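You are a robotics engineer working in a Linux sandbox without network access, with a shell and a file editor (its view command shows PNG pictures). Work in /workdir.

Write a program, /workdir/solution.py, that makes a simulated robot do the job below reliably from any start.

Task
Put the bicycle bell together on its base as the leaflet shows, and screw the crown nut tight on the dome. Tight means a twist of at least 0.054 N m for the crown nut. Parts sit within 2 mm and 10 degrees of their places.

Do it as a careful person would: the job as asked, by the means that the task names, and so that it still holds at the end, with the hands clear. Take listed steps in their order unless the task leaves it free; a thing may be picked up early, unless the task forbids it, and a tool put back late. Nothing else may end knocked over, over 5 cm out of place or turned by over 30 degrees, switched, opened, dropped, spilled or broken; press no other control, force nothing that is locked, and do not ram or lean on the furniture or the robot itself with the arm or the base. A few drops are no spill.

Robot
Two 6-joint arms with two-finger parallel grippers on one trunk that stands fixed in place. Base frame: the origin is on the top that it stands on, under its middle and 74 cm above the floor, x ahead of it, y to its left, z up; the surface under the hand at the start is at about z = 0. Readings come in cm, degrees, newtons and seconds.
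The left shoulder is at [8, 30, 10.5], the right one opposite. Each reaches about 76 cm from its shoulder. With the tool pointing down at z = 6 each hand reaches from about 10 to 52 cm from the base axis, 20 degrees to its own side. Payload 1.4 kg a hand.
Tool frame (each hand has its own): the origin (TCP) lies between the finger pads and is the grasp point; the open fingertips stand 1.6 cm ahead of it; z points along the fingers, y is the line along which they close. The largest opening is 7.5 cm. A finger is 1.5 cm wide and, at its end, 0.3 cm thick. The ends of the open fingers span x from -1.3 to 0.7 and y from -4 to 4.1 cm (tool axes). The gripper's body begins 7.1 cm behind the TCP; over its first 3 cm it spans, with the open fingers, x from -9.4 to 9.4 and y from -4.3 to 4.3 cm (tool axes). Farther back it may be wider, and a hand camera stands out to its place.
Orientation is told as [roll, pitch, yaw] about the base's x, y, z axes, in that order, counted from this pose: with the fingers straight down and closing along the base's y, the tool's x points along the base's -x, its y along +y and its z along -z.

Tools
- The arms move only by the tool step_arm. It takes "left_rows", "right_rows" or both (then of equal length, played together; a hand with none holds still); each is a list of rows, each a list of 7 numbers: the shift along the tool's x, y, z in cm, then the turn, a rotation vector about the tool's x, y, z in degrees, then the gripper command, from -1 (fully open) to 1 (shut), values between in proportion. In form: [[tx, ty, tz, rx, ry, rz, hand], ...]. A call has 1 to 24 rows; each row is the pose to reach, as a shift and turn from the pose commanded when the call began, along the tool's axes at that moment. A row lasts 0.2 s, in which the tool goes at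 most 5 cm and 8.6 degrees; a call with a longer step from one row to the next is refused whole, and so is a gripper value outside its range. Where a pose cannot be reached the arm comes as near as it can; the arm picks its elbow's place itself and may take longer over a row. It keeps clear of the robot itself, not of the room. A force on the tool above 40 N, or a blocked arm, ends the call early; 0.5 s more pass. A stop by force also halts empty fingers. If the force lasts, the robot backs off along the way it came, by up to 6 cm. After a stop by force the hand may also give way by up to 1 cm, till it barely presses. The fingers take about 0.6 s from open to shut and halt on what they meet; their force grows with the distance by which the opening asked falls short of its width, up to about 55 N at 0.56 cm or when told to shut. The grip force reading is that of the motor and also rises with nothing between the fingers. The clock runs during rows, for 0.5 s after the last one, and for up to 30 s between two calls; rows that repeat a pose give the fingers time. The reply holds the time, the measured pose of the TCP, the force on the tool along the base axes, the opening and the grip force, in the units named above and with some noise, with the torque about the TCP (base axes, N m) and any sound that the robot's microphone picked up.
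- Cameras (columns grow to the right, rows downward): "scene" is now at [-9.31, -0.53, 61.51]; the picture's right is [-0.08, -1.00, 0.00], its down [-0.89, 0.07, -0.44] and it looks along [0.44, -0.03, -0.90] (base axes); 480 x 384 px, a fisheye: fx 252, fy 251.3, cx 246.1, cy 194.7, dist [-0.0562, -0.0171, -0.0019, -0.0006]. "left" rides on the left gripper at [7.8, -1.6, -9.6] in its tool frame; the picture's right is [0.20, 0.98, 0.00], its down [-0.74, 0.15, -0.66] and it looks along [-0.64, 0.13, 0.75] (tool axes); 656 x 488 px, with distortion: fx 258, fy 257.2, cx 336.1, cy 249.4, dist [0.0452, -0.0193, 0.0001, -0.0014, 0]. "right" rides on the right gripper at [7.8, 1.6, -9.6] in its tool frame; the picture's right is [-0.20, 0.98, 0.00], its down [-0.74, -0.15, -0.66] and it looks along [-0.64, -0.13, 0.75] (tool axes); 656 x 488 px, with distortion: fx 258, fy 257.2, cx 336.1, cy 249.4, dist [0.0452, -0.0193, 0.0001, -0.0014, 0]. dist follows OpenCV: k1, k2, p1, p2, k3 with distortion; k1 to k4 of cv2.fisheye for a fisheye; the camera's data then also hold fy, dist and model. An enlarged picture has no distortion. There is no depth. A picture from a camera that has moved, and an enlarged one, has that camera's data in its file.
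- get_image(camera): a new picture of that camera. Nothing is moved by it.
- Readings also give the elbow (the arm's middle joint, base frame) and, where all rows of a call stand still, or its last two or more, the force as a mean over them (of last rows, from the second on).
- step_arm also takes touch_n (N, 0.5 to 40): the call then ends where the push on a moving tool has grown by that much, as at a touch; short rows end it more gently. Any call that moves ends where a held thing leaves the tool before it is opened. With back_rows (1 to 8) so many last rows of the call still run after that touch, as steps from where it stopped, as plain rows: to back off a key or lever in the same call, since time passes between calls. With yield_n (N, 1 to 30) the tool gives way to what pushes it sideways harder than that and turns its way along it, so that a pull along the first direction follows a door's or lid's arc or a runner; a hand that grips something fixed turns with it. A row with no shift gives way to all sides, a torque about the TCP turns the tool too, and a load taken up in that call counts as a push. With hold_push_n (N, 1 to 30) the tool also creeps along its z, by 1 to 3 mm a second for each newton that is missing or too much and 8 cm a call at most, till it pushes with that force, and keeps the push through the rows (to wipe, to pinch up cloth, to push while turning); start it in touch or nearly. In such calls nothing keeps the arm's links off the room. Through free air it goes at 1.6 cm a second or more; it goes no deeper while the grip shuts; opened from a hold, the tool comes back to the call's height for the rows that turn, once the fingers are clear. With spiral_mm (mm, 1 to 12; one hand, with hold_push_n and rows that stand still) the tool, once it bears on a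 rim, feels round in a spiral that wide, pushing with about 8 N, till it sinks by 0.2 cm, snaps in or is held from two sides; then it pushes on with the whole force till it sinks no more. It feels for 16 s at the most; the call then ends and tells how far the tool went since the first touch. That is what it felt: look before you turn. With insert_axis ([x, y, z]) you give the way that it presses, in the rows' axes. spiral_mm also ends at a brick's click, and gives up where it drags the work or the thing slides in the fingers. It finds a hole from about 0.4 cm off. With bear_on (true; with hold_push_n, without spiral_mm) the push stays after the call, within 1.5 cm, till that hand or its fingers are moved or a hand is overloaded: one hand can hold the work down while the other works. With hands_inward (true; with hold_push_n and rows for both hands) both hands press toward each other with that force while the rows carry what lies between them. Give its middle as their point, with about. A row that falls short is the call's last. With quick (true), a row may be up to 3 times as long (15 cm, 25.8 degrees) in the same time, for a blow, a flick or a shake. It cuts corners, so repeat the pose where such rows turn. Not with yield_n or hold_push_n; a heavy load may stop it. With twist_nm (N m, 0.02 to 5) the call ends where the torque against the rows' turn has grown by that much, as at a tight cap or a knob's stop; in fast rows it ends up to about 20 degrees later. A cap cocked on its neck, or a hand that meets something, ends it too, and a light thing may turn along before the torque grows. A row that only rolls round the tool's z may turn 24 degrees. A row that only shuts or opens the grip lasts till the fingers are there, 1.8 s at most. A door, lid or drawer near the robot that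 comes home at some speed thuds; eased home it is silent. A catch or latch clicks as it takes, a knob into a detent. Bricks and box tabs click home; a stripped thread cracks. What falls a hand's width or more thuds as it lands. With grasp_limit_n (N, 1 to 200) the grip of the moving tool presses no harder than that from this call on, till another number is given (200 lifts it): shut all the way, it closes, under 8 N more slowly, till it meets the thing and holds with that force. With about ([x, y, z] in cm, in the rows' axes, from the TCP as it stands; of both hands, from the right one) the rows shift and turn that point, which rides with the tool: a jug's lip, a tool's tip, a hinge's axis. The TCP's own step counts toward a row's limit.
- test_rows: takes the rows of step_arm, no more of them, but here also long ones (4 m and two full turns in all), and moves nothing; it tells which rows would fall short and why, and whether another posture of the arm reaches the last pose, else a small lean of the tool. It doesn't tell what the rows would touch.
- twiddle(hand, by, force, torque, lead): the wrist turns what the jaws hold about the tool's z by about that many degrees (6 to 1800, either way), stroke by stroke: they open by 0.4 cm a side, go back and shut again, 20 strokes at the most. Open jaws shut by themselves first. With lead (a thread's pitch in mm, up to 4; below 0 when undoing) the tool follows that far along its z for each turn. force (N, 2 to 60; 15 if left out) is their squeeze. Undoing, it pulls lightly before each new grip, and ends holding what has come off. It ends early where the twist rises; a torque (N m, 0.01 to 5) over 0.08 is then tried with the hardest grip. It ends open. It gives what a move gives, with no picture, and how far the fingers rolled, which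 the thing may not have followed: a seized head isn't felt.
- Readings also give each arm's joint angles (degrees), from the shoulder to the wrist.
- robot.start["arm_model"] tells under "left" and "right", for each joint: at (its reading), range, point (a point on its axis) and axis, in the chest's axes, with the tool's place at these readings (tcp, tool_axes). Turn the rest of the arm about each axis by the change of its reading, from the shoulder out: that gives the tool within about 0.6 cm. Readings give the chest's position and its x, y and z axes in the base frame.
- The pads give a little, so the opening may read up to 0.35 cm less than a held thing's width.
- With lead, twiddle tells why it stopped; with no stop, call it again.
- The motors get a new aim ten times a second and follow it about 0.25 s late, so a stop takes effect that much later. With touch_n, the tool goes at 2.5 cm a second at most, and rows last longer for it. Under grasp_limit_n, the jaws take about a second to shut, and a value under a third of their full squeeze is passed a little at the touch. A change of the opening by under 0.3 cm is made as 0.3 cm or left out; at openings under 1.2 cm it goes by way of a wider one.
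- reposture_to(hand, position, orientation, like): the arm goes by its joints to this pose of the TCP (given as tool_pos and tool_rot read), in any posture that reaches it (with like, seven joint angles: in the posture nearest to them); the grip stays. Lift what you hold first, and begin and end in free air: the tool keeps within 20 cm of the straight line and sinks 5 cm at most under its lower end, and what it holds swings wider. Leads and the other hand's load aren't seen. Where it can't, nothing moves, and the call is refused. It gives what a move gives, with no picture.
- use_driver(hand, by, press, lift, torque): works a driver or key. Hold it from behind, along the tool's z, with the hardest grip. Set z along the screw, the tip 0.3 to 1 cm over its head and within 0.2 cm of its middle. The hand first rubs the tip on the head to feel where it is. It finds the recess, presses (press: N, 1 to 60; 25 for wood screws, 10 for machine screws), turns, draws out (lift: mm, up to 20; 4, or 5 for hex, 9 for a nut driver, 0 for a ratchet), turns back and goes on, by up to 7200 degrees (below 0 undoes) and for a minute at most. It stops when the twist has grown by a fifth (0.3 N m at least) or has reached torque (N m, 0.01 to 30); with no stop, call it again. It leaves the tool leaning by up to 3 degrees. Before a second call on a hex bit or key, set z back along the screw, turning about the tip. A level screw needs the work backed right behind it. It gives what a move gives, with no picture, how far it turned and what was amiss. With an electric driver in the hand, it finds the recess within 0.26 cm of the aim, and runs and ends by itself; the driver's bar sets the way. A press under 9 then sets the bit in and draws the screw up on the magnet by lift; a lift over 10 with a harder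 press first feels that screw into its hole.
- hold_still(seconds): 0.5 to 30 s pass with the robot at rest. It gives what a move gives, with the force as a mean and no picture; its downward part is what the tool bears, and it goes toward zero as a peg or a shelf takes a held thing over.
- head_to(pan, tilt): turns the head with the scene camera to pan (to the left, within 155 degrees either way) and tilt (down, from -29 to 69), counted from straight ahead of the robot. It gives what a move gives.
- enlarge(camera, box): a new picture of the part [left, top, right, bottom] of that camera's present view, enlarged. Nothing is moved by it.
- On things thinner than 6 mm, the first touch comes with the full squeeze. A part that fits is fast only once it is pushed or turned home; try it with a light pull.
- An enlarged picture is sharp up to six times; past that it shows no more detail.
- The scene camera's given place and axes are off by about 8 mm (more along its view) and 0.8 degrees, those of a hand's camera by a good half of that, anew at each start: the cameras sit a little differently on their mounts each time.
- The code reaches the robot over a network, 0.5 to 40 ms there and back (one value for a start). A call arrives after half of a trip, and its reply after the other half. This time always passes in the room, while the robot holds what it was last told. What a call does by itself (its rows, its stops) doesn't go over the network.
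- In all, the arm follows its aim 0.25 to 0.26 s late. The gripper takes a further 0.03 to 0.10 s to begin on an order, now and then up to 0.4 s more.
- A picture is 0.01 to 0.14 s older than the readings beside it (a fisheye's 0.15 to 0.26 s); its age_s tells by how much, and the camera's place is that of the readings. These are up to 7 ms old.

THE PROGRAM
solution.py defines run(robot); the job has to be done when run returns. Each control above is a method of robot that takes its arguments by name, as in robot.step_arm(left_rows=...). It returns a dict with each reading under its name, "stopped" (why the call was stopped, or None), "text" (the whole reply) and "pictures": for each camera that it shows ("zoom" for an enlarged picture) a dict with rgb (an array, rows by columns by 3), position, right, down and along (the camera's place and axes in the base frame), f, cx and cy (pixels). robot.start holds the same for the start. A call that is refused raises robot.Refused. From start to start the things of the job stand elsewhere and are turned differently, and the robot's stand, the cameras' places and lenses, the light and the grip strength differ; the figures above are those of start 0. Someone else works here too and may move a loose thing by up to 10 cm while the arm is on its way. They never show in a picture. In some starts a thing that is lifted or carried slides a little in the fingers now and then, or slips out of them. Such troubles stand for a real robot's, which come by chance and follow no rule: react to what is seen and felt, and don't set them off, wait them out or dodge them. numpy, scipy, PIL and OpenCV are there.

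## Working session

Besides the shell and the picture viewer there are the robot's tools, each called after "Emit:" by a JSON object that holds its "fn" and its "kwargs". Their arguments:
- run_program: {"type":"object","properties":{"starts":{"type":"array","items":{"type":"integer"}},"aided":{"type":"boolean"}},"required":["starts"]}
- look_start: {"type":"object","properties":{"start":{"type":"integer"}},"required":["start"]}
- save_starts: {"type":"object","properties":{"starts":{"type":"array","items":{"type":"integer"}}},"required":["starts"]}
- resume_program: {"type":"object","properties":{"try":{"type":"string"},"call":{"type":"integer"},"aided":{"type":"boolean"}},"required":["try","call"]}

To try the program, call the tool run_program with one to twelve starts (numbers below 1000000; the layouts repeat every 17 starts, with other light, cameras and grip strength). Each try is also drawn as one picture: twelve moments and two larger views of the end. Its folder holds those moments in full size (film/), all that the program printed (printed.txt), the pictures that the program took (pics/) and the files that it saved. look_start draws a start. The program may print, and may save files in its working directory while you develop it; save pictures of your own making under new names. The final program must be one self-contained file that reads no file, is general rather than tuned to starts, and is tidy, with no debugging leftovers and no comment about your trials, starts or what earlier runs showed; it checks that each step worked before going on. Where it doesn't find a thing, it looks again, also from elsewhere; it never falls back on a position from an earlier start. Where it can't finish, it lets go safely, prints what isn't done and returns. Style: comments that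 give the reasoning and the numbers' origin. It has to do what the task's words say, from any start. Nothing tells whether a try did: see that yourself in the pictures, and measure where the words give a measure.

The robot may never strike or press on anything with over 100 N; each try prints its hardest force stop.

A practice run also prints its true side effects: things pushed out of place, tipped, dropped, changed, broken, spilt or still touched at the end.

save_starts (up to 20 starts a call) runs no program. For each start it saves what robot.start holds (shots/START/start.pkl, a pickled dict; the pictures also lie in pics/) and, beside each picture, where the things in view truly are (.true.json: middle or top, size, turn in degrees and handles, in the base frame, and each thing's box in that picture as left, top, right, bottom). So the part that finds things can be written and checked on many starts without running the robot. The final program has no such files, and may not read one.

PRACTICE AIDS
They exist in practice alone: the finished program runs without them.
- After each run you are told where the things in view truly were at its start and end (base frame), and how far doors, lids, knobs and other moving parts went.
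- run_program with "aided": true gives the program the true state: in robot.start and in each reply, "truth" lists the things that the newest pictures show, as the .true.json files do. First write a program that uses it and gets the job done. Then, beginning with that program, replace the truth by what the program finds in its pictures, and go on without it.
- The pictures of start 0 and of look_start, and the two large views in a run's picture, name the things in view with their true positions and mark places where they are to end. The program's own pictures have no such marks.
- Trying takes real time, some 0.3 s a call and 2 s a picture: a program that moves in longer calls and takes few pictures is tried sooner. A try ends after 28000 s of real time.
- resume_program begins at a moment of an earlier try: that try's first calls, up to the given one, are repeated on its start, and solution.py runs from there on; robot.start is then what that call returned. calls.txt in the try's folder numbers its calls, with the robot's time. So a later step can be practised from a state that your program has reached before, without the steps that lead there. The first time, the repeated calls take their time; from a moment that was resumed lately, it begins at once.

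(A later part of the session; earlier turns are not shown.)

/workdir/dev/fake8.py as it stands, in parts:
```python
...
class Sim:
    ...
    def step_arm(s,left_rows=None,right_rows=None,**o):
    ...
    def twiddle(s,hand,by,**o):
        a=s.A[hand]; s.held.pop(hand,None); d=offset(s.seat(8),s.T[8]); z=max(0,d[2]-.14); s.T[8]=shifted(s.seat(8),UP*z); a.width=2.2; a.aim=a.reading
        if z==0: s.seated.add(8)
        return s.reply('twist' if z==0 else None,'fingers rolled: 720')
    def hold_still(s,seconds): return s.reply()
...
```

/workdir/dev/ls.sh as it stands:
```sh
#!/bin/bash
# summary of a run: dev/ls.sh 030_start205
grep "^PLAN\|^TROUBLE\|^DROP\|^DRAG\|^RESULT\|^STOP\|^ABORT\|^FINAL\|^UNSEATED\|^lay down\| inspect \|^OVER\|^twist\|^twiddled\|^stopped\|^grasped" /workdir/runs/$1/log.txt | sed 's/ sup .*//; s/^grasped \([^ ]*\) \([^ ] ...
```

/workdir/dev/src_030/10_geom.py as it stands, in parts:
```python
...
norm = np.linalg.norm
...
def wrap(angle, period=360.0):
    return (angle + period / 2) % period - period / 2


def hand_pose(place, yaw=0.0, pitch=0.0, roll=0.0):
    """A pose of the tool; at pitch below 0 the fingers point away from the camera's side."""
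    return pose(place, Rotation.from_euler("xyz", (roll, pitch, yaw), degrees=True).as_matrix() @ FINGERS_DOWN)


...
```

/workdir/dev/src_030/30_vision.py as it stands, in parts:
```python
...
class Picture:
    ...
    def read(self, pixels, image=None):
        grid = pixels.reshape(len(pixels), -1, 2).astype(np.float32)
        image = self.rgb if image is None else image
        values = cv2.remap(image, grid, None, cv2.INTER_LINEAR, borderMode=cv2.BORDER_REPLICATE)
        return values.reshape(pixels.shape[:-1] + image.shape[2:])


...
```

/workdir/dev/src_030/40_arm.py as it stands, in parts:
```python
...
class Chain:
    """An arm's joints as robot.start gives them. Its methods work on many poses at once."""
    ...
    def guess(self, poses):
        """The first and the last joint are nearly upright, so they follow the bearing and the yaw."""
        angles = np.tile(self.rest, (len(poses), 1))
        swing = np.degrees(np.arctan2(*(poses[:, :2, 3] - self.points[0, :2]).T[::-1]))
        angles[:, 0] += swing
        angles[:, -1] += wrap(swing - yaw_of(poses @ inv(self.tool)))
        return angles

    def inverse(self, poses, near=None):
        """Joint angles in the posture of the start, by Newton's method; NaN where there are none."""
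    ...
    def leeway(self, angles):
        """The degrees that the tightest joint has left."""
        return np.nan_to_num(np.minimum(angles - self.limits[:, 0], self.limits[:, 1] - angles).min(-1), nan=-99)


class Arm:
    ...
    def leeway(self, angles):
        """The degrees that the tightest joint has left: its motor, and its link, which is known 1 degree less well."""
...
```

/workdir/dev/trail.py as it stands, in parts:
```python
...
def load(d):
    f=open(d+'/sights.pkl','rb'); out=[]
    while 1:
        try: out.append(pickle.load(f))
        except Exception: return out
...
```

```bash
cd /workdir; for r in runs/029* runs/028* runs/027*; do echo $r; grep -h "^twist\|^twiddled\|^tight\|^OVER" $r/log.txt | cut -c1-200 | head -14; done | head -150; ls runs/030_start212 | head -30
```

```text
runs/029_start192
runs/029_start196
twiddled fingers rolled: 520.0; strokes: 4; stopped: the grip shut on nothing height 0.36793355010323125 -68.29443495125473 0.0
twiddled fingers rolled: 720.0; strokes: 5 height 0.2352689666001595 93.70913897112301 2.16
twiddled fingers rolled: 360.0; strokes: 3; stopped: the grip shut on nothing height 0.16135819180903255 -70.43328576716716 0.0
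twiddled fingers rolled: 390.0; strokes: 3; stopped: the grip shut on nothing height 0.08523852801444498 -74.12724466731207 0.0
twiddled fingers rolled: 459.0; strokes: 5; stopped: the twist at the wrist rose to the torque asked for height 0.00700121431220424 -1.9542857878427777 2.26
twist 38 0.051359509619357466 0.005705678672620701 3.3874959076214997
twist 38 0.019226916808430194 0.005705678672620701 9.038042197738449
twist 38 0.03439875195362389 0.005705678672620701 14.283226009170718
twist 38 0.0901306987472627 0.005705678672620701 19.061230542453202
runs/029_start198
twiddled fingers rolled: 360.0; strokes: 8 height 0.3995777554256108 -88.31245487939455 2.2
twiddled fingers rolled: 430.0; strokes: 7 height 0.32589069842229 -95.43779312421668 2.2
twiddled fingers rolled: 435.0; strokes: 8 height 0.21250500005477058 5.645053203988582 2.2
twiddled fingers rolled: 400.0; strokes: 9 height 0.16135089945566072 46.55754991676339 4.18
twiddled fingers rolled: 330.0; strokes: 7 height 0.10439576532058936 48.20108220586421 2.17
twiddled fingers rolled: 332.0; strokes: 8 height 0.017608443417028496 48.67437877106282 2.23
twiddled fingers rolled: 179.0; strokes: 5; stopped: the twist at the wrist rose to the torque asked for height 0.023817773186610935 93.50316858555958 2.2
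twist 38 0.07209599900923899 0.01618490486452932 87.30910208446782
runs/029_start200
twiddled fingers rolled: 720.0; strokes: 6 height 0.34594105603543035 -71.18090907843641 2.22
twiddled fingers rolled: 720.0; strokes: 5 height 0.20058079711106913 94.3443928126491 2.22
twiddled fingers rolled: 720.0; strokes: 5 height 0.06439513508128414 92.65895151162549 2.21
twiddled fingers rolled: 283.0; strokes: 4; stopped: the twist at the wrist rose to the torque asked for height -0.07345179123746348 -32.921419258530555 2.21
twist 38 0.0482676742247362 0.013355494247725651 -27.85868531812681
twist 38 0.007753075274509663 0.013355494247725651 -22.263870135487473
twist 38 0.024412399442777694 0.013355494247725651 -16.69841983418285
twist 38 0.05292771898111644 0.013355494247725651 -11.728544761907152
twist 38 0.04931972955118573 0.013355494247725651 -6.0323046434953005
twist 38 -0.008621417631900724 0.013355494247725651 -0.38981577812656726
twist 38 0.024347058449755214 0.013355494247725651 4.669095083208398
twist 38 0.03436125716028038 0.013355494247725651 10.037394386385621
twist 38 0.03247283470730637 0.013355494247725651 15.384503844272338
twist 38 -0.003866470597210278 0.013355494247725651 21.14859823443252
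runs/028_start179
runs/028_start180
twiddled fingers rolled: 720.0; strokes: 6 height 0.32312258839762187 -57.71518919253117 2.21
twiddled fingers rolled: 720.0; strokes: 6 height 0.1799537045162669 -59.91642534892195 2.21
twiddled fingers rolled: 720.0; strokes: 6 height 0.03626211025225423 -61.87589158988354 2.18
twiddled fingers rolled: 479.0; strokes: 5; stopped: the twist at the wrist rose to the torque asked for height -0.03488342751054141 -9.312994530000848 2.21
twist 38 0.04208020636618071 0.021914982234210144 -4.7959588169021545
twist 38 0.037732435071938124 0.021914982234210144 0.7905999351775983
twist 38 0.023774474642692632 0.021914982234210144 5.904290516676443
twist 38 0.014582935485804374 0.021914982234210144 11.107927423769668
twist 38 0.029627538513895456 0.021914982234210144 16.50456107799349
twist 38 0.03467117762218538 0.021914982234210144 21.754684972841748
twist 38 -0.006598553811413525 0.021914982234210144 27.109460778133926
twist 38 -0.0016284786345817197 0.021914982234210144 32.63865483791449
twist 38 -0.005517559323672306 0.021914982234210144 38.030030916194505
twist 38 0.01203666107650031 0.021914982234210144 43.652043692712766
runs/028_start183
runs/028_start190
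twiddled fingers rolled: 720.0; strokes: 5 height 0.32162966910548185 -58.43370142211069 2.21
twiddled fingers rolled: 720.0; strokes: 5 height 0.18541581322323353 -58.00297866866312 2.21
twiddled fingers rolled: 720.0; strokes: 5 height 0.04378764717300321 -57.346958335386745 2.21
twiddled fingers rolled: 473.0; strokes: 5; stopped: the twist at the wrist rose to the torque asked for height 0.04038201170499711 59.64726355016272 2.21
twist 38 0.011679228175878149 0.01140432805844763 54.89136499262129
twist 38 0.03225578071251352 0.01140432805844763 49.41045716637531
twist 38 0.03612200970358878 0.01140432805844763 43.98710751105678
twist 38 0.019834872582312514 0.01140432805844763 38.49716954021305
twist 38 0.028889408977671758 0.01140432805844763 32.875615881893864
twist 38 0.023942593624674335 0.01140432805844763 27.54852092740275
twist 38 0.032747754346482874 0.01140432805844763 22.232092998291492
twist 38 0.02298439487702701 0.01140432805844763 16.65782777601798
twist 38 0.021977794347135194 0.01140432805844763 11.20438590465126
twist 38 0.047055967935897516 0.01140432805844763 6.045337059554455
runs/027_start162
runs/027_start163
runs/027_start166
runs/027_start170
runs/027_start174
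calls.txt
film
film.png
log.txt
n001.pkl
n001_0.jpg
n002.pkl
n002_0.jpg
n003.pkl
n003_0.jpg
n005.pkl
n005_0.jpg
n006.pkl
n006_0.jpg
n007.pkl
n007_0.jpg
n008.pkl
n008_0.jpg
n009.pkl
n009_0.jpg
n010.pkl
n010_0.jpg
n011.pkl
n011_0.jpg
n012.pkl
n012_0.jpg
n013.pkl
n013_0.jpg
n014.pkl
n014_0.jpg
```

```bash
cd /workdir; ls runs/029_start196 | grep -v "^n[0-9]"; cat runs/029_start196/printed.txt | head -30; grep -n "twiddle" runs/029_start196/calls.txt | cut -c1-400; grep -n "twiddle" runs/030_start212/calls.txt | cut -c1-400; ls runs/029_start196/pics | tail -5; ls runs/030_start212/pics | tail -4
```

```text
calls.txt
film
film.png
log.txt
pics
printed.txt
sights.pkl
solution.py
At the bell dome: the right hand stopped short (stopped in row 8 (right hand): the held thing left the tool; the commanded pose is now the measured one).
At the crown nut: the fingers don't get around the crown nut.
At the crown nut: the fingers don't get around the crown nut.
At the crown nut: the fingers don't get around the crown nut.
The crown nut is tight: the wrist felt 0.09 N m.
The bell is put together.
922:922 1049.8 s twiddle
999:999 1184.1 s twiddle
1014:1014 1234.2 s twiddle
1090:1090 1355.8 s twiddle
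1178:1178 1494.1 s twiddle
526:526 636.8 s twiddle
542:542 699.4 s twiddle
555:555 764.6 s twiddle
570:570 817.2 s twiddle
1012:1012 1239.4 s twiddle
1272:1272 1503.0 s twiddle
1438:1438 1694.4 s twiddle
997_zoom.png
998_zoom.json
998_zoom.png
999_zoom.json
999_zoom.png
953_zoom.json
953_zoom.png
954_zoom.json
954_zoom.png
```

```bash
cd /workdir; for r in runs/0*; do if grep -q "^twist" $r/log.txt 2>/dev/null; then echo "$r: $(grep "^twiddled" $r/log.txt | tail -1 | sed 's/twiddled fingers rolled: //; s/the twist at the wrist//' | cut -c1-90)"; grep "^twist" $r/log.txt | awk '{printf "%s%d@%d ", ($2!=f?"["$2"] ":""), $3*1000, $5; f=$2} END{print ""}' | cut -c1-700; fi; done
```

```text
runs/020_start119: 317.0; strokes: 4; stopped:  rose to the torque asked for height 0.01569483664009219 39.99
[38] 66@44 76@50 
runs/020_start120: 263.0; strokes: 4; stopped:  rose to the torque asked for height -0.011345011262127613 -34
[38] 44@-29 31@-23 12@-18 47@-13 81@-7 
runs/020_start121: 248.0; strokes: 4; stopped:  rose to the torque asked for height 0.0067281607819111855 -33
[38] 84@-28 
runs/020_start122: 27.0; strokes: 2; stopped:  rose to the torque asked for height -0.04125084007117685 -79.2
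[38] 27@-74 34@-68 26@-62 29@-57 25@-51 22@-45 0@-40 19@-34 -1@-29 17@-23 13@-17 100@-13 
runs/020_start125: 263.0; strokes: 4; stopped:  rose to the torque asked for height 0.018692412676406533 -39.
[38] 53@-34 5@-29 -12@-23 63@-18 77@-13 
runs/020_start132: 255.0; strokes: 4; stopped:  rose to the torque asked for height 0.005340074927131511 -59.
[38] 31@-54 86@-48 
runs/026_start136: 246.0; strokes: 4; stopped:  rose to the torque asked for height 0.009836227928238017 -28.
[38] 79@-23 
runs/026_start137: 244.0; strokes: 4; stopped:  rose to the torque asked for height -0.016033810917500446 -22
[38] 62@-17 17@-12 48@-7 68@-1 23@3 26@8 113@13 
runs/026_start141: 248.0; strokes: 4; stopped:  rose to the torque asked for height 0.004150776775503573 -54.
[38] 79@-49 
runs/026_start143: 234.0; strokes: 4; stopped:  rose to the torque asked for height 0.015251377998707127 27.0
[38] 74@22 
runs/026_start144: 238.0; strokes: 4; stopped:  rose to the torque asked for height 0.00815229848751109 -39.6
[38] 86@-35 
runs/026_start147: 7.0; strokes: 2; stopped:  rose to the torque asked for height 0.011099382177624406 38.222
[38] 136@33 
runs/026_start151: 472.0; strokes: 7; stopped:  rose to the torque asked for height -0.04234280882682029 6.84
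[38] 19@2 39@-2 39@-8 50@-13 37@-18 46@-24 37@-29 35@-35 43@-40 33@-45 7@-51 9@-57 7@-63 4@-68 -6@-74 6@-80 57@-85 21@-92 -13@-98 48@-104 [55] 113@-110 
runs/026_start152: 307.0; strokes: 4; stopped:  rose to the torque asked for height 0.009931846537416078 37.3
[38] 75@41 
runs/028_start180: 479.0; strokes: 5; stopped:  rose to the torque asked for height -0.03488342751054141 -9.3
[38] 42@-4 37@0 23@5 14@11 29@16 34@21 -6@27 -1@32 -5@38 12@43 45@48 43@54 33@60 64@65 26@71 77@76 
runs/028_start190: 473.0; strokes: 5; stopped:  rose to the torque asked for height 0.04038201170499711 59.64
[38] 11@54 32@49 36@43 19@38 28@32 23@27 32@22 22@16 21@11 47@6 15@0 -2@-5 4@-10 26@-16 11@-21 23@-27 116@-31 
runs/029_start196: 459.0; strokes: 5; stopped:  rose to the torque asked for height 0.00700121431220424 -1.95
[38] 51@3 19@9 34@14 90@19 
runs/029_start198: 179.0; strokes: 5; stopped:  rose to the torque asked for height 0.023817773186610935 93.5
[38] 72@87 
runs/029_start200: 283.0; strokes: 4; stopped:  rose to the torque asked for height -0.07345179123746348 -32.
[38] 48@-27 7@-22 24@-16 52@-11 49@-6 -8@0 24@4 34@10 32@15 -3@21 51@26 95@32 
runs/030_start211: 492.0; strokes: 5; stopped:  rose to the torque asked for height -0.009796868041794582 39.
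[38] 48@35 31@30 43@26 39@21 24@16 20@12 65@8 52@6 42@1 31@-3 37@-7 51@-11 18@-16 23@-20 5@-25 4@-29 23@-34 5@-39 37@-43 82@-47 78@-49 68@-52 76@-54 27@-57 -8@-62 44@-66 21@-71 34@-76 24@-81 39@-86 
runs/030_start212: 0.0; strokes: 2; stopped:  rose to the torque asked for height 0.048153993902751324 -29.82
[38] 49@-15 65@-11 29@-8 16@-4 57@0 68@3 67@5 87@7 39@10 1@14 28@18 65@23 43@25 30@29 12@33 7@38 57@41 113@45 43@48 43@52 25@57 81@61 90@63 29@66 32@71 45@75 31@80 103@85 72@87 91@90 80@92 55@95 0@100 [55] 75@106 90@108 159@111 [38] 0@-40 51@-35 96@-31 99@-29 60@-27 41@-25 -8@-20 29@-16 79@-12 40@-10 12@-5 -5@-1 64@2 89@4 89@6 85@9 66@11 40@13 41@71 -1@76 4@81 79@86 65@88 103@90 67@93 48@96 -3@101 35@106 80@111 61@114 51@116 40@-26 0@-21 2@-17 50@-13 54@-9 12@-4 8@0 8@3 73@7 100@9 50@12 36@16 -27@21 39@25 76@29 46@32 21@37 27@41 68@45 80@48 70@50 95@52 44@54 11@59 67@64 54@66 91@70 50@72 -10@78 46@82 67@87 84@90 
```

```bash
cd /workdir; grep "truth" runs/030_start212/log.txt | tail -12 | cut -c1-220; sed -n 560,600p runs/030_start212/calls.txt | tr '\n' ';'; echo; ls runs/024_start14 runs/025_start14 | head -30; cat shots/0/*.true.json 2>/dev/null | head -c 1500; ls shots | head -3; ls shots/$(ls shots | head -1) shots/$(ls shots | head -1)/pics
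```

```text
   truth [('crown nut', ([26.8, -24.6, 1.4], 80.0, [1.4, 1.4, 1.0], 146))] pics 146
   truth [('crown nut', ([25.3, -26.8, 1.6], 180.0, [1.4, 1.4, 1.0], 158))] pics 158
   truth [('crown nut', ([14.0, 12.1, 0.7], 87.0, [1.4, 1.4, 1.0], 176))] pics 176
   truth [('crown nut', ([29.2, 11.4, 0.5], 105.0, [1.4, 1.4, 1.0], 198))] pics 198
   truth [('crown nut', ([29.2, 11.4, 0.5], 105.0, [1.4, 1.4, 1.0], 204))] pics 204
   truth [('crown nut', ([26.0, 3.4, 1.4], 147.0, [1.4, 1.4, 1.0], 216))] pics 216
   truth [('crown nut', ([23.0, -11.9, 10.2], -63.0, [1.4, 1.4, 1.0], 321))] pics 322
   truth [('crown nut', ([23.1, -11.9, 10.2], -63.0, [1.4, 1.4, 1.0], 337))] pics 338
   truth [('crown nut', ([23.0, -11.9, 10.2], -64.0, [1.4, 1.4, 1.0], 371))] pics 372
   truth [('crown nut', ([23.0, -11.9, 10.2], -64.0, [1.4, 1.4, 1.0], 403))] pics 404
   truth [('crown nut', ([23.0, -11.9, 10.2], -64.0, [1.4, 1.4, 1.0], 435))] pics 436
   truth [('crown nut', ([23.1, -11.9, 10.2], -65.0, [1.4, 1.4, 1.0], 451))] pics 452
560 767.0 s enlarge;561 768.6 s step_arm;562 769.5 s step_arm;563 770.4 s step_arm;564 771.3 s step_arm;565 772.2 s step_arm;566 772.2 s enlarge;567 772.3 s enlarge;568 772.4 s enlarge;569 772.4 s enlarge;570 817.2 s twiddle;571 819.3 s step_arm;572 819.4 s enlarge;573 819.4 s enlarge;574 819.5 s enlarge;575 819.5 s enlarge;576 821.1 s step_arm;577 822.0 s step_arm;578 822.9 s step_arm;579 822.9 s enlarge;580 823.0 s enlarge;581 823.1 s enlarge;582 823.1 s enlarge;583 824.5 s step_arm;584 825.5 s step_arm;585 826.4 s step_arm;586 827.3 s step_arm;587 828.2 s step_arm;588 829.1 s step_arm;589 830.0 s step_arm;590 830.0 s enlarge;591 830.0 s enlarge;592 830.1 s enlarge;593 830.1 s enlarge;594 831.6 s step_arm;595 832.6 s hold_still;596 833.6 s hold_still;597 834.7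 s hold_still;598 835.7 s hold_still;599 836.7 s hold_still;600 838.7 s step_arm;
runs/024_start14:
calls.txt
film
film.png
hand.pkl
log.txt
n001.pkl
n001_0.jpg
n002.pkl
n002_0.jpg
n003.pkl
n003_0.jpg
n004.pkl
n004_0.jpg
n006.pkl
n006_0.jpg
n007.pkl
n007_0.jpg
n008.pkl
n008_0.jpg
n009.pkl
n009_0.jpg
n010.pkl
n010_0.jpg
n011.pkl
n011_0.jpg
n012.pkl
n012_0.jpg
n013.pkl
n013_0.jpg
0
1
10
shots/0:
pics
start.pkl

shots/0/pics:
000_left.json
000_left.png
000_left.true.json
000_right.json
000_right.png
000_right.true.json
000_scene.json
000_scene.png
000_scene.true.json
```

```bash
cd /workdir; python3 - <<'E'
import pickle
s=pickle.load(open('shots/0/start.pkl','rb'))
for k in('left','right'):
    m=s['arm_model'][k]; print(k,m['axis'],m['range'],m['tool_axes'])
E
cat > solution.py <<'E'
import numpy as np
from scipy.spatial.transform import Rotation
def run(robot):
    r=robot.hold_still(seconds=0.5)
    side=min(('left','right'),key=lambda s:np.linalg.norm(np.array(r[s+'_tool_pos'])[:2]-(23,-12)))
    def tr(r):
        d={t['name']:t for t in r.get('truth') or []}
        return {k:(d[k].get('yaw'),d[k].get('centre')) for k in d if any(w in k for w in('nut','base','dome'))}
    def tw(r):
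        R=Rotation.from_euler('xyz',r[side+'_tool_rot'],degrees=True).as_matrix()@np.diag([-1,1,-1.])
        return -R[:,2]@r[side+'_ft_torque']
    def state(tag,n=5):
        rs=[robot.hold_still(seconds=0.5) for _ in range(n)]; r=rs[-1]
        print(tag,'j6',r[side+'_joint angles'][-1],'w',r[side+'_gripper_width'],'tw %.3f'%np.mean([tw(x) for x in rs]),'sd %.3f'%np.std([tw(x) for x in rs]),[v[0] for v in tr(r).values()],flush=True)
    def roll(a,g,**k):
        n=int(abs(a)/8)+1
        return robot.step_arm(**{side+'_rows':[[0,0,0,0,0,a*(i+1)/n,g] for i in range(n)]+[[0,0,0,0,0,a,g]]},**k)
    print(side,r.get('truth')); print(tr(r))
    OPEN=1-2.2/3.75
    state('start')
    r=robot.twiddle(hand=side,by=200,force=25,torque=0.08,lead=0.7); print(r['text']); state('twiddled')
    for force,total in((25,120),(38,45),(55,45)):
        roll(0,OPEN); roll(0,OPEN)
        j=robot.hold_still(seconds=0.5)[side+'_joint angles'][-1]
        roll(-j-70,OPEN); roll(6,OPEN); state('open')
        for _ in range(3): robot.step_arm(**{side+'_rows':[[0,0,0,0,0,0,1]]*3},grasp_limit_n=force)
        state('shut %d'%force)
        for k in range(int(total/3)):
            roll(3,1); state('f%d'%force)
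        roll(0,OPEN); roll(0,OPEN); state('opened')
        if force==25:
            r=robot.twiddle(hand=side,by=200,force=25,torque=0.08,lead=0.7); print(r['text']); state('twiddled')
    r=robot.twiddle(hand=side,by=90,force=25,torque=0.10,lead=0.7); print(r['text']); state('twiddled')
    r=robot.twiddle(hand=side,by=90,force=25,torque=0.13,lead=0.7); print(r['text']); state('twiddled')
E
```

```text
left [[0.0, 0.0, -1.0], [0.004, 1.0, 0.0], [0.0, 0.0, 0.0], [0.004, 1.0, 0.0], [0.004, 1.0, 0.0], [1.0, -0.004, 0.0019], [-0.0019, 0.0037, 1.0]] [[-148.0, 173.0], [-88.0, 118.0], [0.0, 0.0], [2.0, 175.0], [-88.0, 88.0], [2.0, 178.0], [-118.0, 118.0]] [[-1.0, -0.0009, -0.0019], [-0.0009, 1.0, -0.0037], [0.0019, -0.0037, -1.0]]
right [[0.0, 0.0, 1.0], [-0.004, 1.0, 0.0], [0.0, 0.0, 0.0], [-0.004, 1.0, 0.0], [-0.004, 1.0, 0.0], [-1.0, -0.004, -0.0026], [0.0025, 0.003, -1.0]] [[-148.0, 173.0], [-88.0, 118.0], [0.0, 0.0], [2.0, 175.0], [-88.0, 88.0], [2.0, 178.0], [-118.0, 118.0]] [[-1.0, 0.0027, -0.0025], [0.0027, 1.0, 0.003], [0.0025, 0.003, -1.0]]
```

Emit:
{"fn": "resume_program", "kwargs": {"try": "030_start212", "call": 569, "aided": true}}

```text
start 212: the program ran to its end; ended at 1362 s after 525 calls; force stops 0; side effects: none; picture: runs/031_start212/film.png
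truly, at the start (base frame, cm): thumb lever middle [28.7, 1.5, 2.2], turned -90.0 degrees; rotor arm middle [16.4, -12.9, 1.9], turned -117.0 degrees; bell dome middle [23.8, -30.5, 1.6], turned 77.0 degrees; bell base middle [23.0, -12.0, 5.7], turned -90.0 degrees; bell board middle [23.0, -12.0, 1.0], turned -90.0 degrees; bell leaflet middle [48.2, -2.2, 13.3], turned -93.0 degrees; inner tube box middle [34.0, 65.0, -4.8], turned -97.0 degrees
truly, at the end (base frame, cm): thumb lever middle [28.7, 1.5, 2.2], turned -90.0 degrees; lever spring middle [22.3, -1.7, 1.2], turned -139.0 degrees; double gear middle [22.0, 1.6, 1.8], turned -90.0 degrees; keeper link middle [22.0, -3.4, 1.9], turned 0.0 degrees; rotor arm middle [16.3, -12.8, 1.9], turned -117.0 degrees; striker ring middle [16.7, -20.4, 1.9], turned -90.0 degrees; striker ring middle [16.7, -25.4, 1.9], turned -90.0 degrees; bell dome middle [22.8, -11.8, 8.6], turned -59.0 degrees; crown nut middle [22.8, -11.8, 10.2], turned -60.0 degrees; bell base middle [22.8, -11.8, 5.6], turned -93.0 degrees; bell board middle [22.9, -11.9, 1.0], turned -90.0 degrees; bell leaflet middle [48.2, -2.2, 13.3], turned -93.0 degrees
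-92.0]
f55 j6 -41.4 w 1.29 tw 0.080 sd 0.016 [-58.0, -59.0, -92.0]
f55 j6 -38.7 w 1.29 tw 0.069 sd 0.006 [-58.0, -59.0, -92.0]
f55 j6 -36.4 w 1.29 tw 0.112 sd 0.051 [-58.0, -59.0, -92.0]
f55 j6 -33.9 w 1.29 tw 0.130 sd 0.055 [-59.0, -60.0, -92.0]
f55 j6 -31.5 w 1.29 tw 0.171 sd 0.029 [-59.0, -60.0, -93.0]
f55 j6 -28.8 w 1.29 tw 0.121 sd 0.044 [-59.0, -60.0, -93.0]
f55 j6 -26.0 w 1.29 tw 0.061 sd 0.046 [-59.0, -60.0, -93.0]
f55 j6 -23.7 w 1.29 tw 0.101 sd 0.012 [-59.0, -60.0, -93.0]
f55 j6 -20.4 w 1.29 tw 0.039 sd 0.038 [-59.0, -60.0, -93.0]
f55 j6 -18.2 w 1.29 tw 0.033 sd 0.010 [-59.0, -60.0, -93.0]
opened j6 -17.5 w 2.17 tw 0.020 sd 0.022 [-59.0, -60.0, -93.0]
time_s: 1333.6
left_tool_pos: [23.33, 19.45, 17.38]
left_tool_rot: [-1.3, -22.0, -88.1]
left_ft_force: [0.4, 0.3, 0.2]
left_mean force: [-0.08, 0.17, -0.06]
left_ft_torque: [0.02, 0.0, 0.0]
left_gripper_width: 7.49
left_grasp_force: 0.0
left_joint angles: [25.5, -18.0, 0.0, 107.6, 81.0, 70.0, -61.2]
left_elbow: [0.5, 32.59, 35.6]
right_tool_pos: [22.98, -11.98, 11.67]
right_tool_rot: [1.0, -0.4, 44.2]
right_ft_force: [-0.2, -0.7, -0.5]
right_mean force: [-0.5, -0.48, -0.46]
right_ft_torque: [0.01, 0.0, 0.01]
right_gripper_width: 2.2
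right_grasp_force: 0.1
right_joint angles: [45.7, 3.9, 0.0, 102.4, 73.3, 89.0, 1.6]
right_elbow: [8.59, -27.31, 36.8]
chest position: [0.01, 0.02, 10.51]
chest axes: [[1.0, 0.0, 0.0], [0.0, 1.0, 0.0], [0.0, 0.0, 1.0]]
head pan, tilt: [0.1, 55.0]
fingers rolled: 16.0
strokes: 2
stopped: the twist at the wrist rose to the torque asked for
twiddled j6 1.6 w 2.2 tw -0.004 sd 0.012 [-59.0, -60.0, -93.0]
time_s: 1357.3
left_tool_pos: [23.33, 19.45, 17.38]
left_tool_rot: [-1.3, -22.0, -88.1]
left_ft_force: [-0.4, -0.1, 0.0]
left_mean force: [0.01, 0.19, -0.03]
left_ft_torque: [0.02, 0.02, -0.02]
left_gripper_width: 7.49
left_grasp_force: 0.0
left_joint angles: [25.5, -18.0, 0.0, 107.6, 81.0, 70.0, -61.2]
left_elbow: [0.5, 32.59, 35.6]
right_tool_pos: [22.88, -11.94, 11.66]
right_tool_rot: [1.0, 1.2, -20.0]
right_ft_force: [-0.3, -0.1, -0.8]
right_mean force: [-0.47, -0.2, -0.31]
right_ft_torque: [-0.01, -0.01, 0.02]
right_gripper_width: 2.2
right_grasp_force: 0.0
right_joint angles: [37.3, -1.1, 0.0, 107.9, 73.1, 88.5, 57.3]
right_elbow: [7.2, -29.09, 36.91]
chest position: [0.01, 0.02, 10.51]
chest axes: [[1.0, 0.0, 0.0], [0.0, 1.0, 0.0], [0.0, 0.0, 1.0]]
head pan, tilt: [0.1, 55.0]
fingers rolled: 90.0
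strokes: 3
twiddled j6 57.3 w 2.2 tw 0.009 sd 0.013 [-59.0, -60.0, -93.0]
```

```bash
cd /workdir; grep -v "^left_\|^right_\|^chest\|^head\|^time" runs/031_start212/printed.txt | cut -c1-150 | tail -n +2
```

```text
{'bell dome': (-57.0, [23.0, -11.9, 8.6]), 'crown nut': (-154.0, [23.0, -11.9, 10.3]), 'bell base': (-90.0, [23.0, -11.9, 5.6])}
start j6 86.0 w 2.13 tw 0.002 sd 0.017 [-57.0, -154.0, -90.0]
fingers rolled: 200.0
strokes: 3
twiddled j6 -56.1 w 2.2 tw 0.002 sd 0.012 [-57.0, 8.0, -90.0]
open j6 -63.1 w 2.2 tw 0.002 sd 0.007 [-57.0, 8.0, -90.0]
shut 25 j6 -63.1 w 1.29 tw 0.001 sd 0.016 [-57.0, 8.0, -90.0]
f25 j6 -60.7 w 1.29 tw 0.026 sd 0.022 [-57.0, 5.0, -90.0]
f25 j6 -58.2 w 1.29 tw 0.027 sd 0.029 [-57.0, 2.0, -90.0]
f25 j6 -55.1 w 1.29 tw -0.004 sd 0.023 [-57.0, -1.0, -90.0]
f25 j6 -52.7 w 1.29 tw 0.006 sd 0.014 [-57.0, -3.0, -90.0]
f25 j6 -49.9 w 1.29 tw 0.020 sd 0.026 [-57.0, -6.0, -90.0]
f25 j6 -47.1 w 1.29 tw 0.007 sd 0.010 [-57.0, -9.0, -90.0]
f25 j6 -44.5 w 1.29 tw 0.002 sd 0.021 [-57.0, -12.0, -90.0]
f25 j6 -41.9 w 1.29 tw 0.015 sd 0.018 [-57.0, -15.0, -90.0]
f25 j6 -38.9 w 1.29 tw 0.034 sd 0.021 [-57.0, -18.0, -90.0]
f25 j6 -36.4 w 1.29 tw 0.010 sd 0.014 [-57.0, -21.0, -90.0]
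f25 j6 -34.0 w 1.29 tw 0.025 sd 0.025 [-57.0, -24.0, -90.0]
f25 j6 -31.7 w 1.29 tw 0.017 sd 0.016 [-56.0, -26.0, -90.0]
f25 j6 -28.7 w 1.29 tw 0.013 sd 0.038 [-56.0, -29.0, -90.0]
f25 j6 -26.1 w 1.29 tw 0.017 sd 0.016 [-56.0, -32.0, -90.0]
f25 j6 -23.7 w 1.29 tw 0.000 sd 0.028 [-56.0, -35.0, -90.0]
f25 j6 -21.0 w 1.29 tw 0.010 sd 0.034 [-56.0, -38.0, -90.0]
f25 j6 -18.4 w 1.29 tw 0.020 sd 0.013 [-56.0, -41.0, -90.0]
f25 j6 -16.0 w 1.29 tw 0.020 sd 0.031 [-56.0, -43.0, -90.0]
f25 j6 -13.3 w 1.29 tw 0.009 sd 0.016 [-56.0, -47.0, -90.0]
f25 j6 -10.8 w 1.29 tw 0.025 sd 0.016 [-56.0, -49.0, -90.0]
f25 j6 -8.3 w 1.29 tw 0.025 sd 0.023 [-56.0, -52.0, -90.0]
f25 j6 -5.9 w 1.29 tw 0.007 sd 0.010 [-57.0, -55.0, -90.0]
f25 j6 -3.6 w 1.29 tw 0.051 sd 0.006 [-56.0, -57.0, -90.0]
f25 j6 -1.1 w 1.29 tw 0.056 sd 0.010 [-56.0, -57.0, -90.0]
f25 j6 1.5 w 1.29 tw 0.070 sd 0.014 [-56.0, -57.0, -90.0]
f25 j6 3.8 w 1.29 tw 0.096 sd 0.024 [-57.0, -57.0, -90.0]
f25 j6 6.5 w 1.29 tw 0.091 sd 0.011 [-57.0, -58.0, -90.0]
f25 j6 9.2 w 1.29 tw 0.058 sd 0.012 [-57.0, -58.0, -90.0]
f25 j6 11.7 w 1.29 tw 0.066 sd 0.016 [-57.0, -58.0, -91.0]
f25 j6 14.5 w 1.29 tw 0.015 sd 0.021 [-57.0, -58.0, -91.0]
f25 j6 17.2 w 1.29 tw 0.036 sd 0.020 [-57.0, -58.0, -91.0]
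f25 j6 19.6 w 1.29 tw 0.069 sd 0.004 [-57.0, -58.0, -91.0]
f25 j6 21.9 w 1.29 tw 0.070 sd 0.017 [-57.0, -58.0, -91.0]
f25 j6 24.7 w 1.29 tw 0.056 sd 0.017 [-57.0, -58.0, -91.0]
f25 j6 27.1 w 1.29 tw 0.042 sd 0.022 [-57.0, -58.0, -91.0]
f25 j6 29.9 w 1.29 tw 0.020 sd 0.028 [-57.0, -58.0, -91.0]
f25 j6 32.7 w 1.29 tw 0.026 sd 0.018 [-57.0, -58.0, -91.0]
f25 j6 35.3 w 1.29 tw 0.046 sd 0.026 [-57.0, -58.0, -91.0]
f25 j6 37.5 w 1.29 tw 0.076 sd 0.015 [-57.0, -58.0, -91.0]
f25 j6 40.1 w 1.29 tw 0.074 sd 0.010 [-57.0, -58.0, -91.0]
opened j6 40.6 w 2.2 tw 0.034 sd 0.013 [-57.0, -58.0, -91.0]
fingers rolled: 0.0
strokes: 2
stopped: the twist at the wrist rose to the torque asked for
twiddled j6 43.2 w 2.2 tw -0.004 sd 0.012 [-57.0, -58.0, -91.0]
open j6 -49.6 w 2.2 tw -0.006 sd 0.010 [-57.0, -58.0, -91.0]
shut 38 j6 -49.7 w 1.29 tw 0.036 sd 0.033 [-57.0, -58.0, -91.0]
f38 j6 -47.5 w 1.29 tw 0.038 sd 0.030 [-57.0, -58.0, -91.0]
f38 j6 -44.8 w 1.29 tw 0.027 sd 0.025 [-57.0, -58.0, -91.0]
f38 j6 -42.0 w 1.29 tw 0.008 sd 0.022 [-57.0, -58.0, -91.0]
f38 j6 -39.6 w 1.29 tw 0.100 sd 0.017 [-57.0, -58.0, -91.0]
f38 j6 -37.0 w 1.29 tw 0.104 sd 0.021 [-57.0, -58.0, -91.0]
f38 j6 -34.4 w 1.29 tw 0.071 sd 0.039 [-57.0, -58.0, -91.0]
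f38 j6 -32.0 w 1.29 tw 0.124 sd 0.019 [-57.0, -58.0, -91.0]
f38 j6 -29.3 w 1.29 tw 0.062 sd 0.030 [-58.0, -58.0, -91.0]
f38 j6 -26.3 w 1.29 tw 0.026 sd 0.026 [-58.0, -58.0, -91.0]
f38 j6 -24.0 w 1.29 tw 0.030 sd 0.026 [-58.0, -58.0, -91.0]
f38 j6 -21.3 w 1.29 tw 0.038 sd 0.015 [-58.0, -59.0, -91.0]
f38 j6 -18.8 w 1.29 tw 0.026 sd 0.021 [-58.0, -58.0, -91.0]
f38 j6 -16.1 w 1.29 tw 0.056 sd 0.020 [-58.0, -59.0, -91.0]
f38 j6 -13.8 w 1.29 tw 0.048 sd 0.018 [-58.0, -59.0, -92.0]
f38 j6 -11.0 w 1.29 tw 0.061 sd 0.034 [-58.0, -59.0, -92.0]
opened j6 -10.8 w 2.2 tw -0.000 sd 0.013 [-58.0, -59.0, -92.0]
open j6 -57.0 w 2.2 tw 0.002 sd 0.012 [-58.0, -59.0, -92.0]
shut 55 j6 -56.8 w 1.29 tw -0.033 sd 0.028 [-58.0, -59.0, -92.0]
f55 j6 -55.2 w 1.29 tw 0.104 sd 0.024 [-58.0, -59.0, -92.0]
f55 j6 -52.6 w 1.25 tw 0.115 sd 0.039 [-58.0, -59.0, -92.0]
f55 j6 -49.8 w 1.25 tw 0.139 sd 0.034 [-58.0, -59.0, -92.0]
f55 j6 -46.7 w 1.29 tw 0.057 sd 0.041 [-58.0, -59.0, -92.0]
f55 j6 -44.0 w 1.25 tw 0.059 sd 0.014 [-58.0, -59.0, -92.0]
f55 j6 -41.4 w 1.29 tw 0.080 sd 0.016 [-58.0, -59.0, -92.0]
f55 j6 -38.7 w 1.29 tw 0.069 sd 0.006 [-58.0, -59.0, -92.0]
f55 j6 -36.4 w 1.29 tw 0.112 sd 0.051 [-58.0, -59.0, -92.0]
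f55 j6 -33.9 w 1.29 tw 0.130 sd 0.055 [-59.0, -60.0, -92.0]
f55 j6 -31.5 w 1.29 tw 0.171 sd 0.029 [-59.0, -60.0, -93.0]
f55 j6 -28.8 w 1.29 tw 0.121 sd 0.044 [-59.0, -60.0, -93.0]
f55 j6 -26.0 w 1.29 tw 0.061 sd 0.046 [-59.0, -60.0, -93.0]
f55 j6 -23.7 w 1.29 tw 0.101 sd 0.012 [-59.0, -60.0, -93.0]
f55 j6 -20.4 w 1.29 tw 0.039 sd 0.038 [-59.0, -60.0, -93.0]
f55 j6 -18.2 w 1.29 tw 0.033 sd 0.010 [-59.0, -60.0, -93.0]
opened j6 -17.5 w 2.17 tw 0.020 sd 0.022 [-59.0, -60.0, -93.0]
fingers rolled: 16.0
strokes: 2
stopped: the twist at the wrist rose to the torque asked for
twiddled j6 1.6 w 2.2 tw -0.004 sd 0.012 [-59.0, -60.0, -93.0]
fingers rolled: 90.0
strokes: 3
twiddled j6 57.3 w 2.2 tw 0.009 sd 0.013 [-59.0, -60.0, -93.0]
```

```bash
cd /workdir; cat > /tmp/ik.py <<'E'
import pickle,glob,numpy as np
exec(''.join(open(f).read() for f in sorted(glob.glob('src/*.py'))))
s=pickle.load(open('shots/0/start.pkl','rb'))
rng=np.random.default_rng(0)
for side in('left','right'):
    c=Chain(s,side); sg=1 if side=='left' else -1
    rng=np.random.default_rng(0)
    P=np.array([hand_pose((rng.uniform(12,42),sg*rng.uniform(-30,30),rng.uniform(1,18)),sg*rng.uniform(-180,180),rng.uniform(-40,40),sg*rng.uniform(-30,30)) for _ in range(3000)])
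    import time; t=time.time(); a=c.inverse(P); print(side,np.isnan(a[:,0]).mean(),(c.leeway(a)>1).mean(),time.time()-t, np.abs(wrap(c.guess(P)-a))[c.leeway(a)>1].mean(0))
E
python3 /tmp/ik.py; for r in 205 220; do echo == $r; W=150 dev/ls.sh 030_start$r; done
```

```text
left 0.31233333333333335 0.3443333333333333 0.12621450424194336 [ 86.9964355   23.01767389  36.184964    23.2149678   17.25688414
 105.8578415 ]
right 0.31166666666666665 0.348 0.09136128425598145 [12.2309208  23.11307112 36.30774864 23.17706832 17.37332038 11.62525449]
== 205
PLAN of bench [(0, 3, 1), (1, 3, 1), (2, 2, 1), (3, 3, 1), (4, 2, 1)]
#27 t81 c38 inspect thumb lever 1.20 t0
PLAN thumb lever right m3.39 sl0.0 pl1.40 as0.00 [34.65 6.61 1.72] t0 [-0. -5. 90.] [ 0. -5. 90.] [-2.65 0.03 0.32]
grasped 0.8 0.91
DROP at row 2 of 13 [32.11 6.6 9.7 ] pics 51
TROUBLE thumb lever dropped on purpose
#37 t128 c47 inspect thumb lever 1.22 t0
PLAN thumb lever right m3.51 sl0.0 pl1.05 as0.00 [33.83 5.63 0.92] t0 [-0. -5. 99.] [ 0. -5. 90.] [-2.65 0.03 0.32]
grasped 0.82 0.91
DROP at row 4 of 13 [31.18 5.04 13.29] pics 69
TROUBLE thumb lever dropped on purpose
#47 t171 c65 inspect thumb lever 1.07 t24
PLAN thumb lever left m2.76 sl0.0 pl1.40 as0.00 [34.19 5.63 1.38] t24 [ 4. -1. -88.] [ 0. -25. -90.] [-2.65 -0.08 0.52]
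TROUBLE thumb lever the thumb lever isn't where it was seen
#56 t216 c81 inspect thumb lever 1.16 t23
PLAN thumb lever left m1.76 sl0.0 pl1.40 as0.00 [34.05 5.5 1.34] t23 [ 4. -2. -88.] [ 0. -25. -90.] [-2.65 -0.08 0.52]
grasped 0.78 0.91
DROP at row 6 of 13 [29.86 3.25 16.29] pics 105
TROUBLE thumb lever dropped on purpose
#66 t268 c90 inspect thumb lever 1.24 t0
DRAG thumb lever left [30.95 3.9 3.49] [3. 0. 0.]
#71 t308 c94 inspect thumb lever 1.09 t0
PLAN thumb lever right m3.45 sl0.0 pl1.40 as0.00 [35.03 3.37 0.94] t0 [ 0. -0. -12.] [0. 0. 0.] [-2.65 0. 0.12]
grasped 1.31 1.4
FINAL thumb lever [-0.01 -0.02 0. -0.12 -0.01 0.1 ] 0.7678950542943416
RESULT thumb lever ok pics 153
#105 t375 c105 inspect lever spring 0.95 t0
PLAN lever spring right m2.59 sl0.0 pl1.40 as0.00 [ 35.91 -12. 0.92] t0 [ 0. 0. 63.] [ 0. 0. 10.] [0.9 0. 0.18]
TROUBLE lever spring the lever spring isn't where it was seen
#111 t408 c119 inspect lever spring 0.96 t0
PLAN lever spring right m2.58 sl0.0 pl1.40 as0.00 [ 31.11 -18.3 0.91] t0 [ 0. 0. 61.] [ 0. 0. 10.] [0.9 0. 0.18]
grasped 0.51 0.58
DROP at row 14 of 16 [29.12 -5.63 13. ] pics 185
TROUBLE lever spring dropped on purpose
#121 t461 c139 inspect lever spring 0.02 t34
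#123 t492 c155 inspect lever spring -0.01 t0
#125 t506 c168 inspect lever spring 0.00 t146
#127 t523 c188 inspect lever spring 0.08 t39
#129 t552 c197 inspect lever spring 0.47 t104
#134 t574 c211 inspect lever spring 0.31 t29
#136 t598 c225 inspect lever spring -0.00 t0
#138 t622 c241 inspect lever spring 0.13 t110
stopped in row 12 (left hand): the arm was blocked (forearm on something outside); the commanded pose is now the measured one']
TROUBLE lever spring the left hand stopped short (stopped in row 12 (left hand): the arm was blocked (forearm on something outside); the commanded pos
#141 t656 c247 inspect lever spring 0.11 t104
#143 t678 c268 inspect lever spring 0.26 t0
#145 t692 c277 inspect lever spring -0.01 t0
#147 t710 c290 inspect lever spring 0.38 t137
#149 t725 c295 inspect lever spring 0.74 t107
PLAN lever spring right m-5.39 sl0.25 pl0.43 as0.13 [28.38 -6.04 7.59] t107 [ 7. -42. 91.] TURN [-0.13 -0.11 0.05]
TROUBLE lever spring the fingers don't get around the lever spring
#170 t790 c311 inspect lever spring 0.66 t121
PLAN lever spring right m-8.03 sl0.25 pl0.53 as0.08 [28.29 -6.07 7.62] t120 [ 5. -40. 92.] TURN [-0.08 -0.18 0.07]
grasped 3.1 3.22
lay down lever spring [22.5 15.77 5.51] 27.809456290922565
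#186 t877 c328 inspect lever spring 0.83 t164
PLAN lever spring left m-10.51 sl0.0 pl1.40 as0.00 [26.37 16.39 0.63] t164 [ -3. 29. -20.] TURN [0. 0.08 0.18]
stopped in row 3 (left hand): the held thing left the tool; the commanded pose is now the measured one']
TROUBLE lever spring the left hand stopped short (stopped in row 3 (left hand): the held thing left the tool; the commanded pose is now the measured o
#196 t920 c355 inspect lever spring 0.65 t180
PLAN lever spring left m-10.86 sl0.0 pl1.40 as0.00 [24.05 17.29 0.62] t180 [ 0. -40. -80.] TURN [-0. -0.12 0.24]
TROUBLE lever spring the lever spring isn't where it was seen
#203 t961 c363 inspect lever spring 0.82 t179
PLAN lever spring right m-11.33 sl0.0 pl1.40 as0.00 [24.11 17.35 0.61] t179 [ 0. -36. 100.] TURN [-0. -0.1 0.25]
grasped 3.12 3.22
lay down lever spring [24.31 16.47 1.78] 177.78344742624708
#212 t1005 c376 inspect lever spring 0.73 t179
PLAN lever spring left m-11.65 sl0.0 pl1.40 as0.00 [24.04 17.35 0.61] t179 [ 0. 34. 100.] TURN [0. 0.07 0.2 ]
grasped 3.14 3.22
lay down lever spring [36.38 18.32 4.23] 90.10196715103551
#222 t1070 c390 inspect lever spring 0.92 t135
PLAN lever spring left m-9.02 sl0.0 pl1.17 as0.00 [37.85 18.18 0.54] t135 [-1. 5. -9.] TURN [0. 0.14 0.22]
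grasped 2.98 3.22
lay down lever spring [23.71 17.27 4.38] 76.36789533750002
#236 t1131 c404 inspect lever spring 0.89 t0
PLAN lever spring left m2.28 sl0.0 pl1.40 as0.00 [24.43 15.23 0.04] t0 [ 0. -0. 6.] [ 0. 0. 10.] [0.9 0. 0.18]
TROUBLE lever spring the fingers don't get around the lever spring
#245 t1167 c421 inspect lever spring 0.75 t0
PLAN lever spring right m1.79 sl0.0 pl1.40 as0.00 [24.54 15.23 0.03] t0 [6. 0. 6.] [ 6. 0. 10.] [0.9 0.01 0.18]
grasped 0.1 0.58
TROUBLE lever spring the fingers missed the lever spring
#257 t1236 c441 inspect lever spring 0.70 t0
PLAN lever spring left m2.27 sl0.0 pl1.40 as0.00 [23.68 15.33 0.01] t0 [ 0. 0. -33.] [ 0. 0. 10.] [0.9 0. 0.18]
TROUBLE lever spring the fingers don't get around the lever spring
RESULT lever spring FAILED pics 443
#266 t1272 c448 inspect double gear 2.62 t0
PLAN double gear right m3.64 sl0.0 pl1.40 as0.00 [27.11 6.57 1.52] t0 [ 0. 0. 132.] [ 0. 0. 97.] [0. 0. 0.25]
grasped 1.71 1.8
DROP at row 5 of 13 [27.88 4.56 13.13] pics 463
TROUBLE double gear dropped on purpose
#278 t1328 c455 inspect double gear 2.90 t0
DRAG double gear left [28. 4.58 3.11] [2. 0. 0.]
#283 t1376 c458 inspect double gear 2.88 t0
PLAN double gear right m3.64 sl0.0 pl1.40 as0.00 [29.16 4.52 0.93] t0 [ -0. -0. 113.] [ 0. 0. 97.] [0. 0. 0.25]
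grasped 1.67 1.8
DROP at row 2 of 12 [29.15 4.83 8.63] pics 495
TROUBLE double gear dropped on purpose
#293 t1422 c464 inspect double gear 2.79 t0
PLAN double gear right m3.64 sl0.0 pl1.40 as0.00 [29.37 4.68 0.92] t0 [ -0. 0. -11.] [ 0. 0. 97.] [0. 0. 0.25]
grasped 1.71 1.8
FINAL double gear [-0.01 0.01 0.02 -0.05 0.24 -0. ] 0.8161781843729582
UNSEATED thumb lever
RESULT double gear ok pics 527
#325 t1501 c479 inspect keeper link 2.07 t0
PLAN keeper link right m3.41 sl0.0 pl1.40 as0.00 [27.15 1.56 1.71] t0 [ 0. 0. 90.] [ 0. 0. 49.] [0. 0. 0.04]
grasped 2.77 2.88
DROP at row 10 of 14 [27.85 -6.24 13.53] pics 545
TROUBLE keeper link dropped on purpose
#335 t1551 c499 inspect keeper link 0.29 t61
#337 t1576 c511 inspect keeper link 0.44 t120
#339 t1597 c531 inspect keeper link 0.21 t25
#341 t1619 c552 inspect keeper link 0.26 t90
#343 t1652 c562 inspect keeper link 0.16 t28
#345 t1674 c573 inspect keeper link 0.15 t34
#347 t1696 c584 inspect keeper link 0.23 t90
#349 t1709 c594 inspect keeper link 0.05 t0
#351 t1724 c604 inspect keeper link 0.44 t90
#353 t1736 c616 inspect keeper link 0.50 t90
TROUBLE keeper link the keeper link can't be drawn clear
STOP 602
== 220
PLAN of bench [(0, 3, 1), (1, 3, 1), (2, 2, 1), (3, 3, 1), (4, 2, 1)]
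#26 t75 c37 inspect thumb lever 1.18 t0
PLAN thumb lever left m3.56 sl0.0 pl1.40 as0.00 [29.39 16.77 1.72] t0 [-0. -0. 1.] [0. 0. 0.] [-2.65 0. 0.12]
grasped 1.34 1.4
DROP at row 5 of 13 [26.05 14.35 13.11] pics 50
TROUBLE thumb lever dropped on purpose
#37 t118 c44 inspect thumb lever 1.13 t0
PLAN thumb lever left m3.47 sl0.0 pl1.40 as0.00 [28.2 14.37 0.92] t0 [ 0. 0. -1.] [0. 0. 0.] [-2.65 0. 0.12]
grasped 1.34 1.4
DROP at row 10 of 12 [19.25 3.17 13. ] pics 68
TROUBLE thumb lever dropped on purpose
#48 t169 c57 inspect thumb lever 1.01 t155
PLAN thumb lever right m-11.31 sl0.0 pl1.40 as0.00 [11.49 1.41 0.83] t155 [ -0. -0. -180.] TURN [-2.48 -0. 0.84]
grasped 1.34 1.4
lay down thumb lever [25.5 -7.81 6.39] 99.7530578278662
#58 t215 c68 inspect thumb lever 0.70 t168
PLAN thumb lever right m-11.68 sl0.0 pl1.40 as0.00 [26.63 -7.86 1.57] t168 [ 10. -40. 17.] TURN [-1.49 0. 0.38]
grasped 0.67 0.81
stopped in row 20 (right hand): the held thing left the tool; the commanded pose is now the measured one']
TROUBLE thumb lever the right hand stopped short (stopped in row 20 (right hand): the held thing left the tool; the commanded pose is now the measured
#69 t264 c81 inspect thumb lever 1.21 t155
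PLAN thumb lever left m-9.38 sl0.0 pl1.40 as0.00 [ 29.21 -14.29 0.84] t155 [ 1. -20. -110.] TURN [-2.38 -0. 0.77]
grasped 1.31 1.4
lay down thumb lever [37.82 25.06 5.54] 80.07343664071004
#81 t325 c95 inspect thumb lever 0.05 t94
#83 t345 c107 inspect thumb lever 0.06 t88
#85 t368 c120 inspect thumb lever 0.03 t90
#87 t384 c131 inspect thumb lever 0.09 t89
#89 t406 c144 inspect thumb lever 0.09 t119
#91 t420 c156 inspect thumb lever 0.02 t168
#93 t436 c168 inspect thumb lever 0.01 t13
TROUBLE thumb lever the thumb lever isn't to be found
TROUBLE thumb lever the right hand has no free way
TROUBLE thumb lever the right hand has no free way
RESULT thumb lever FAILED pics 177
```

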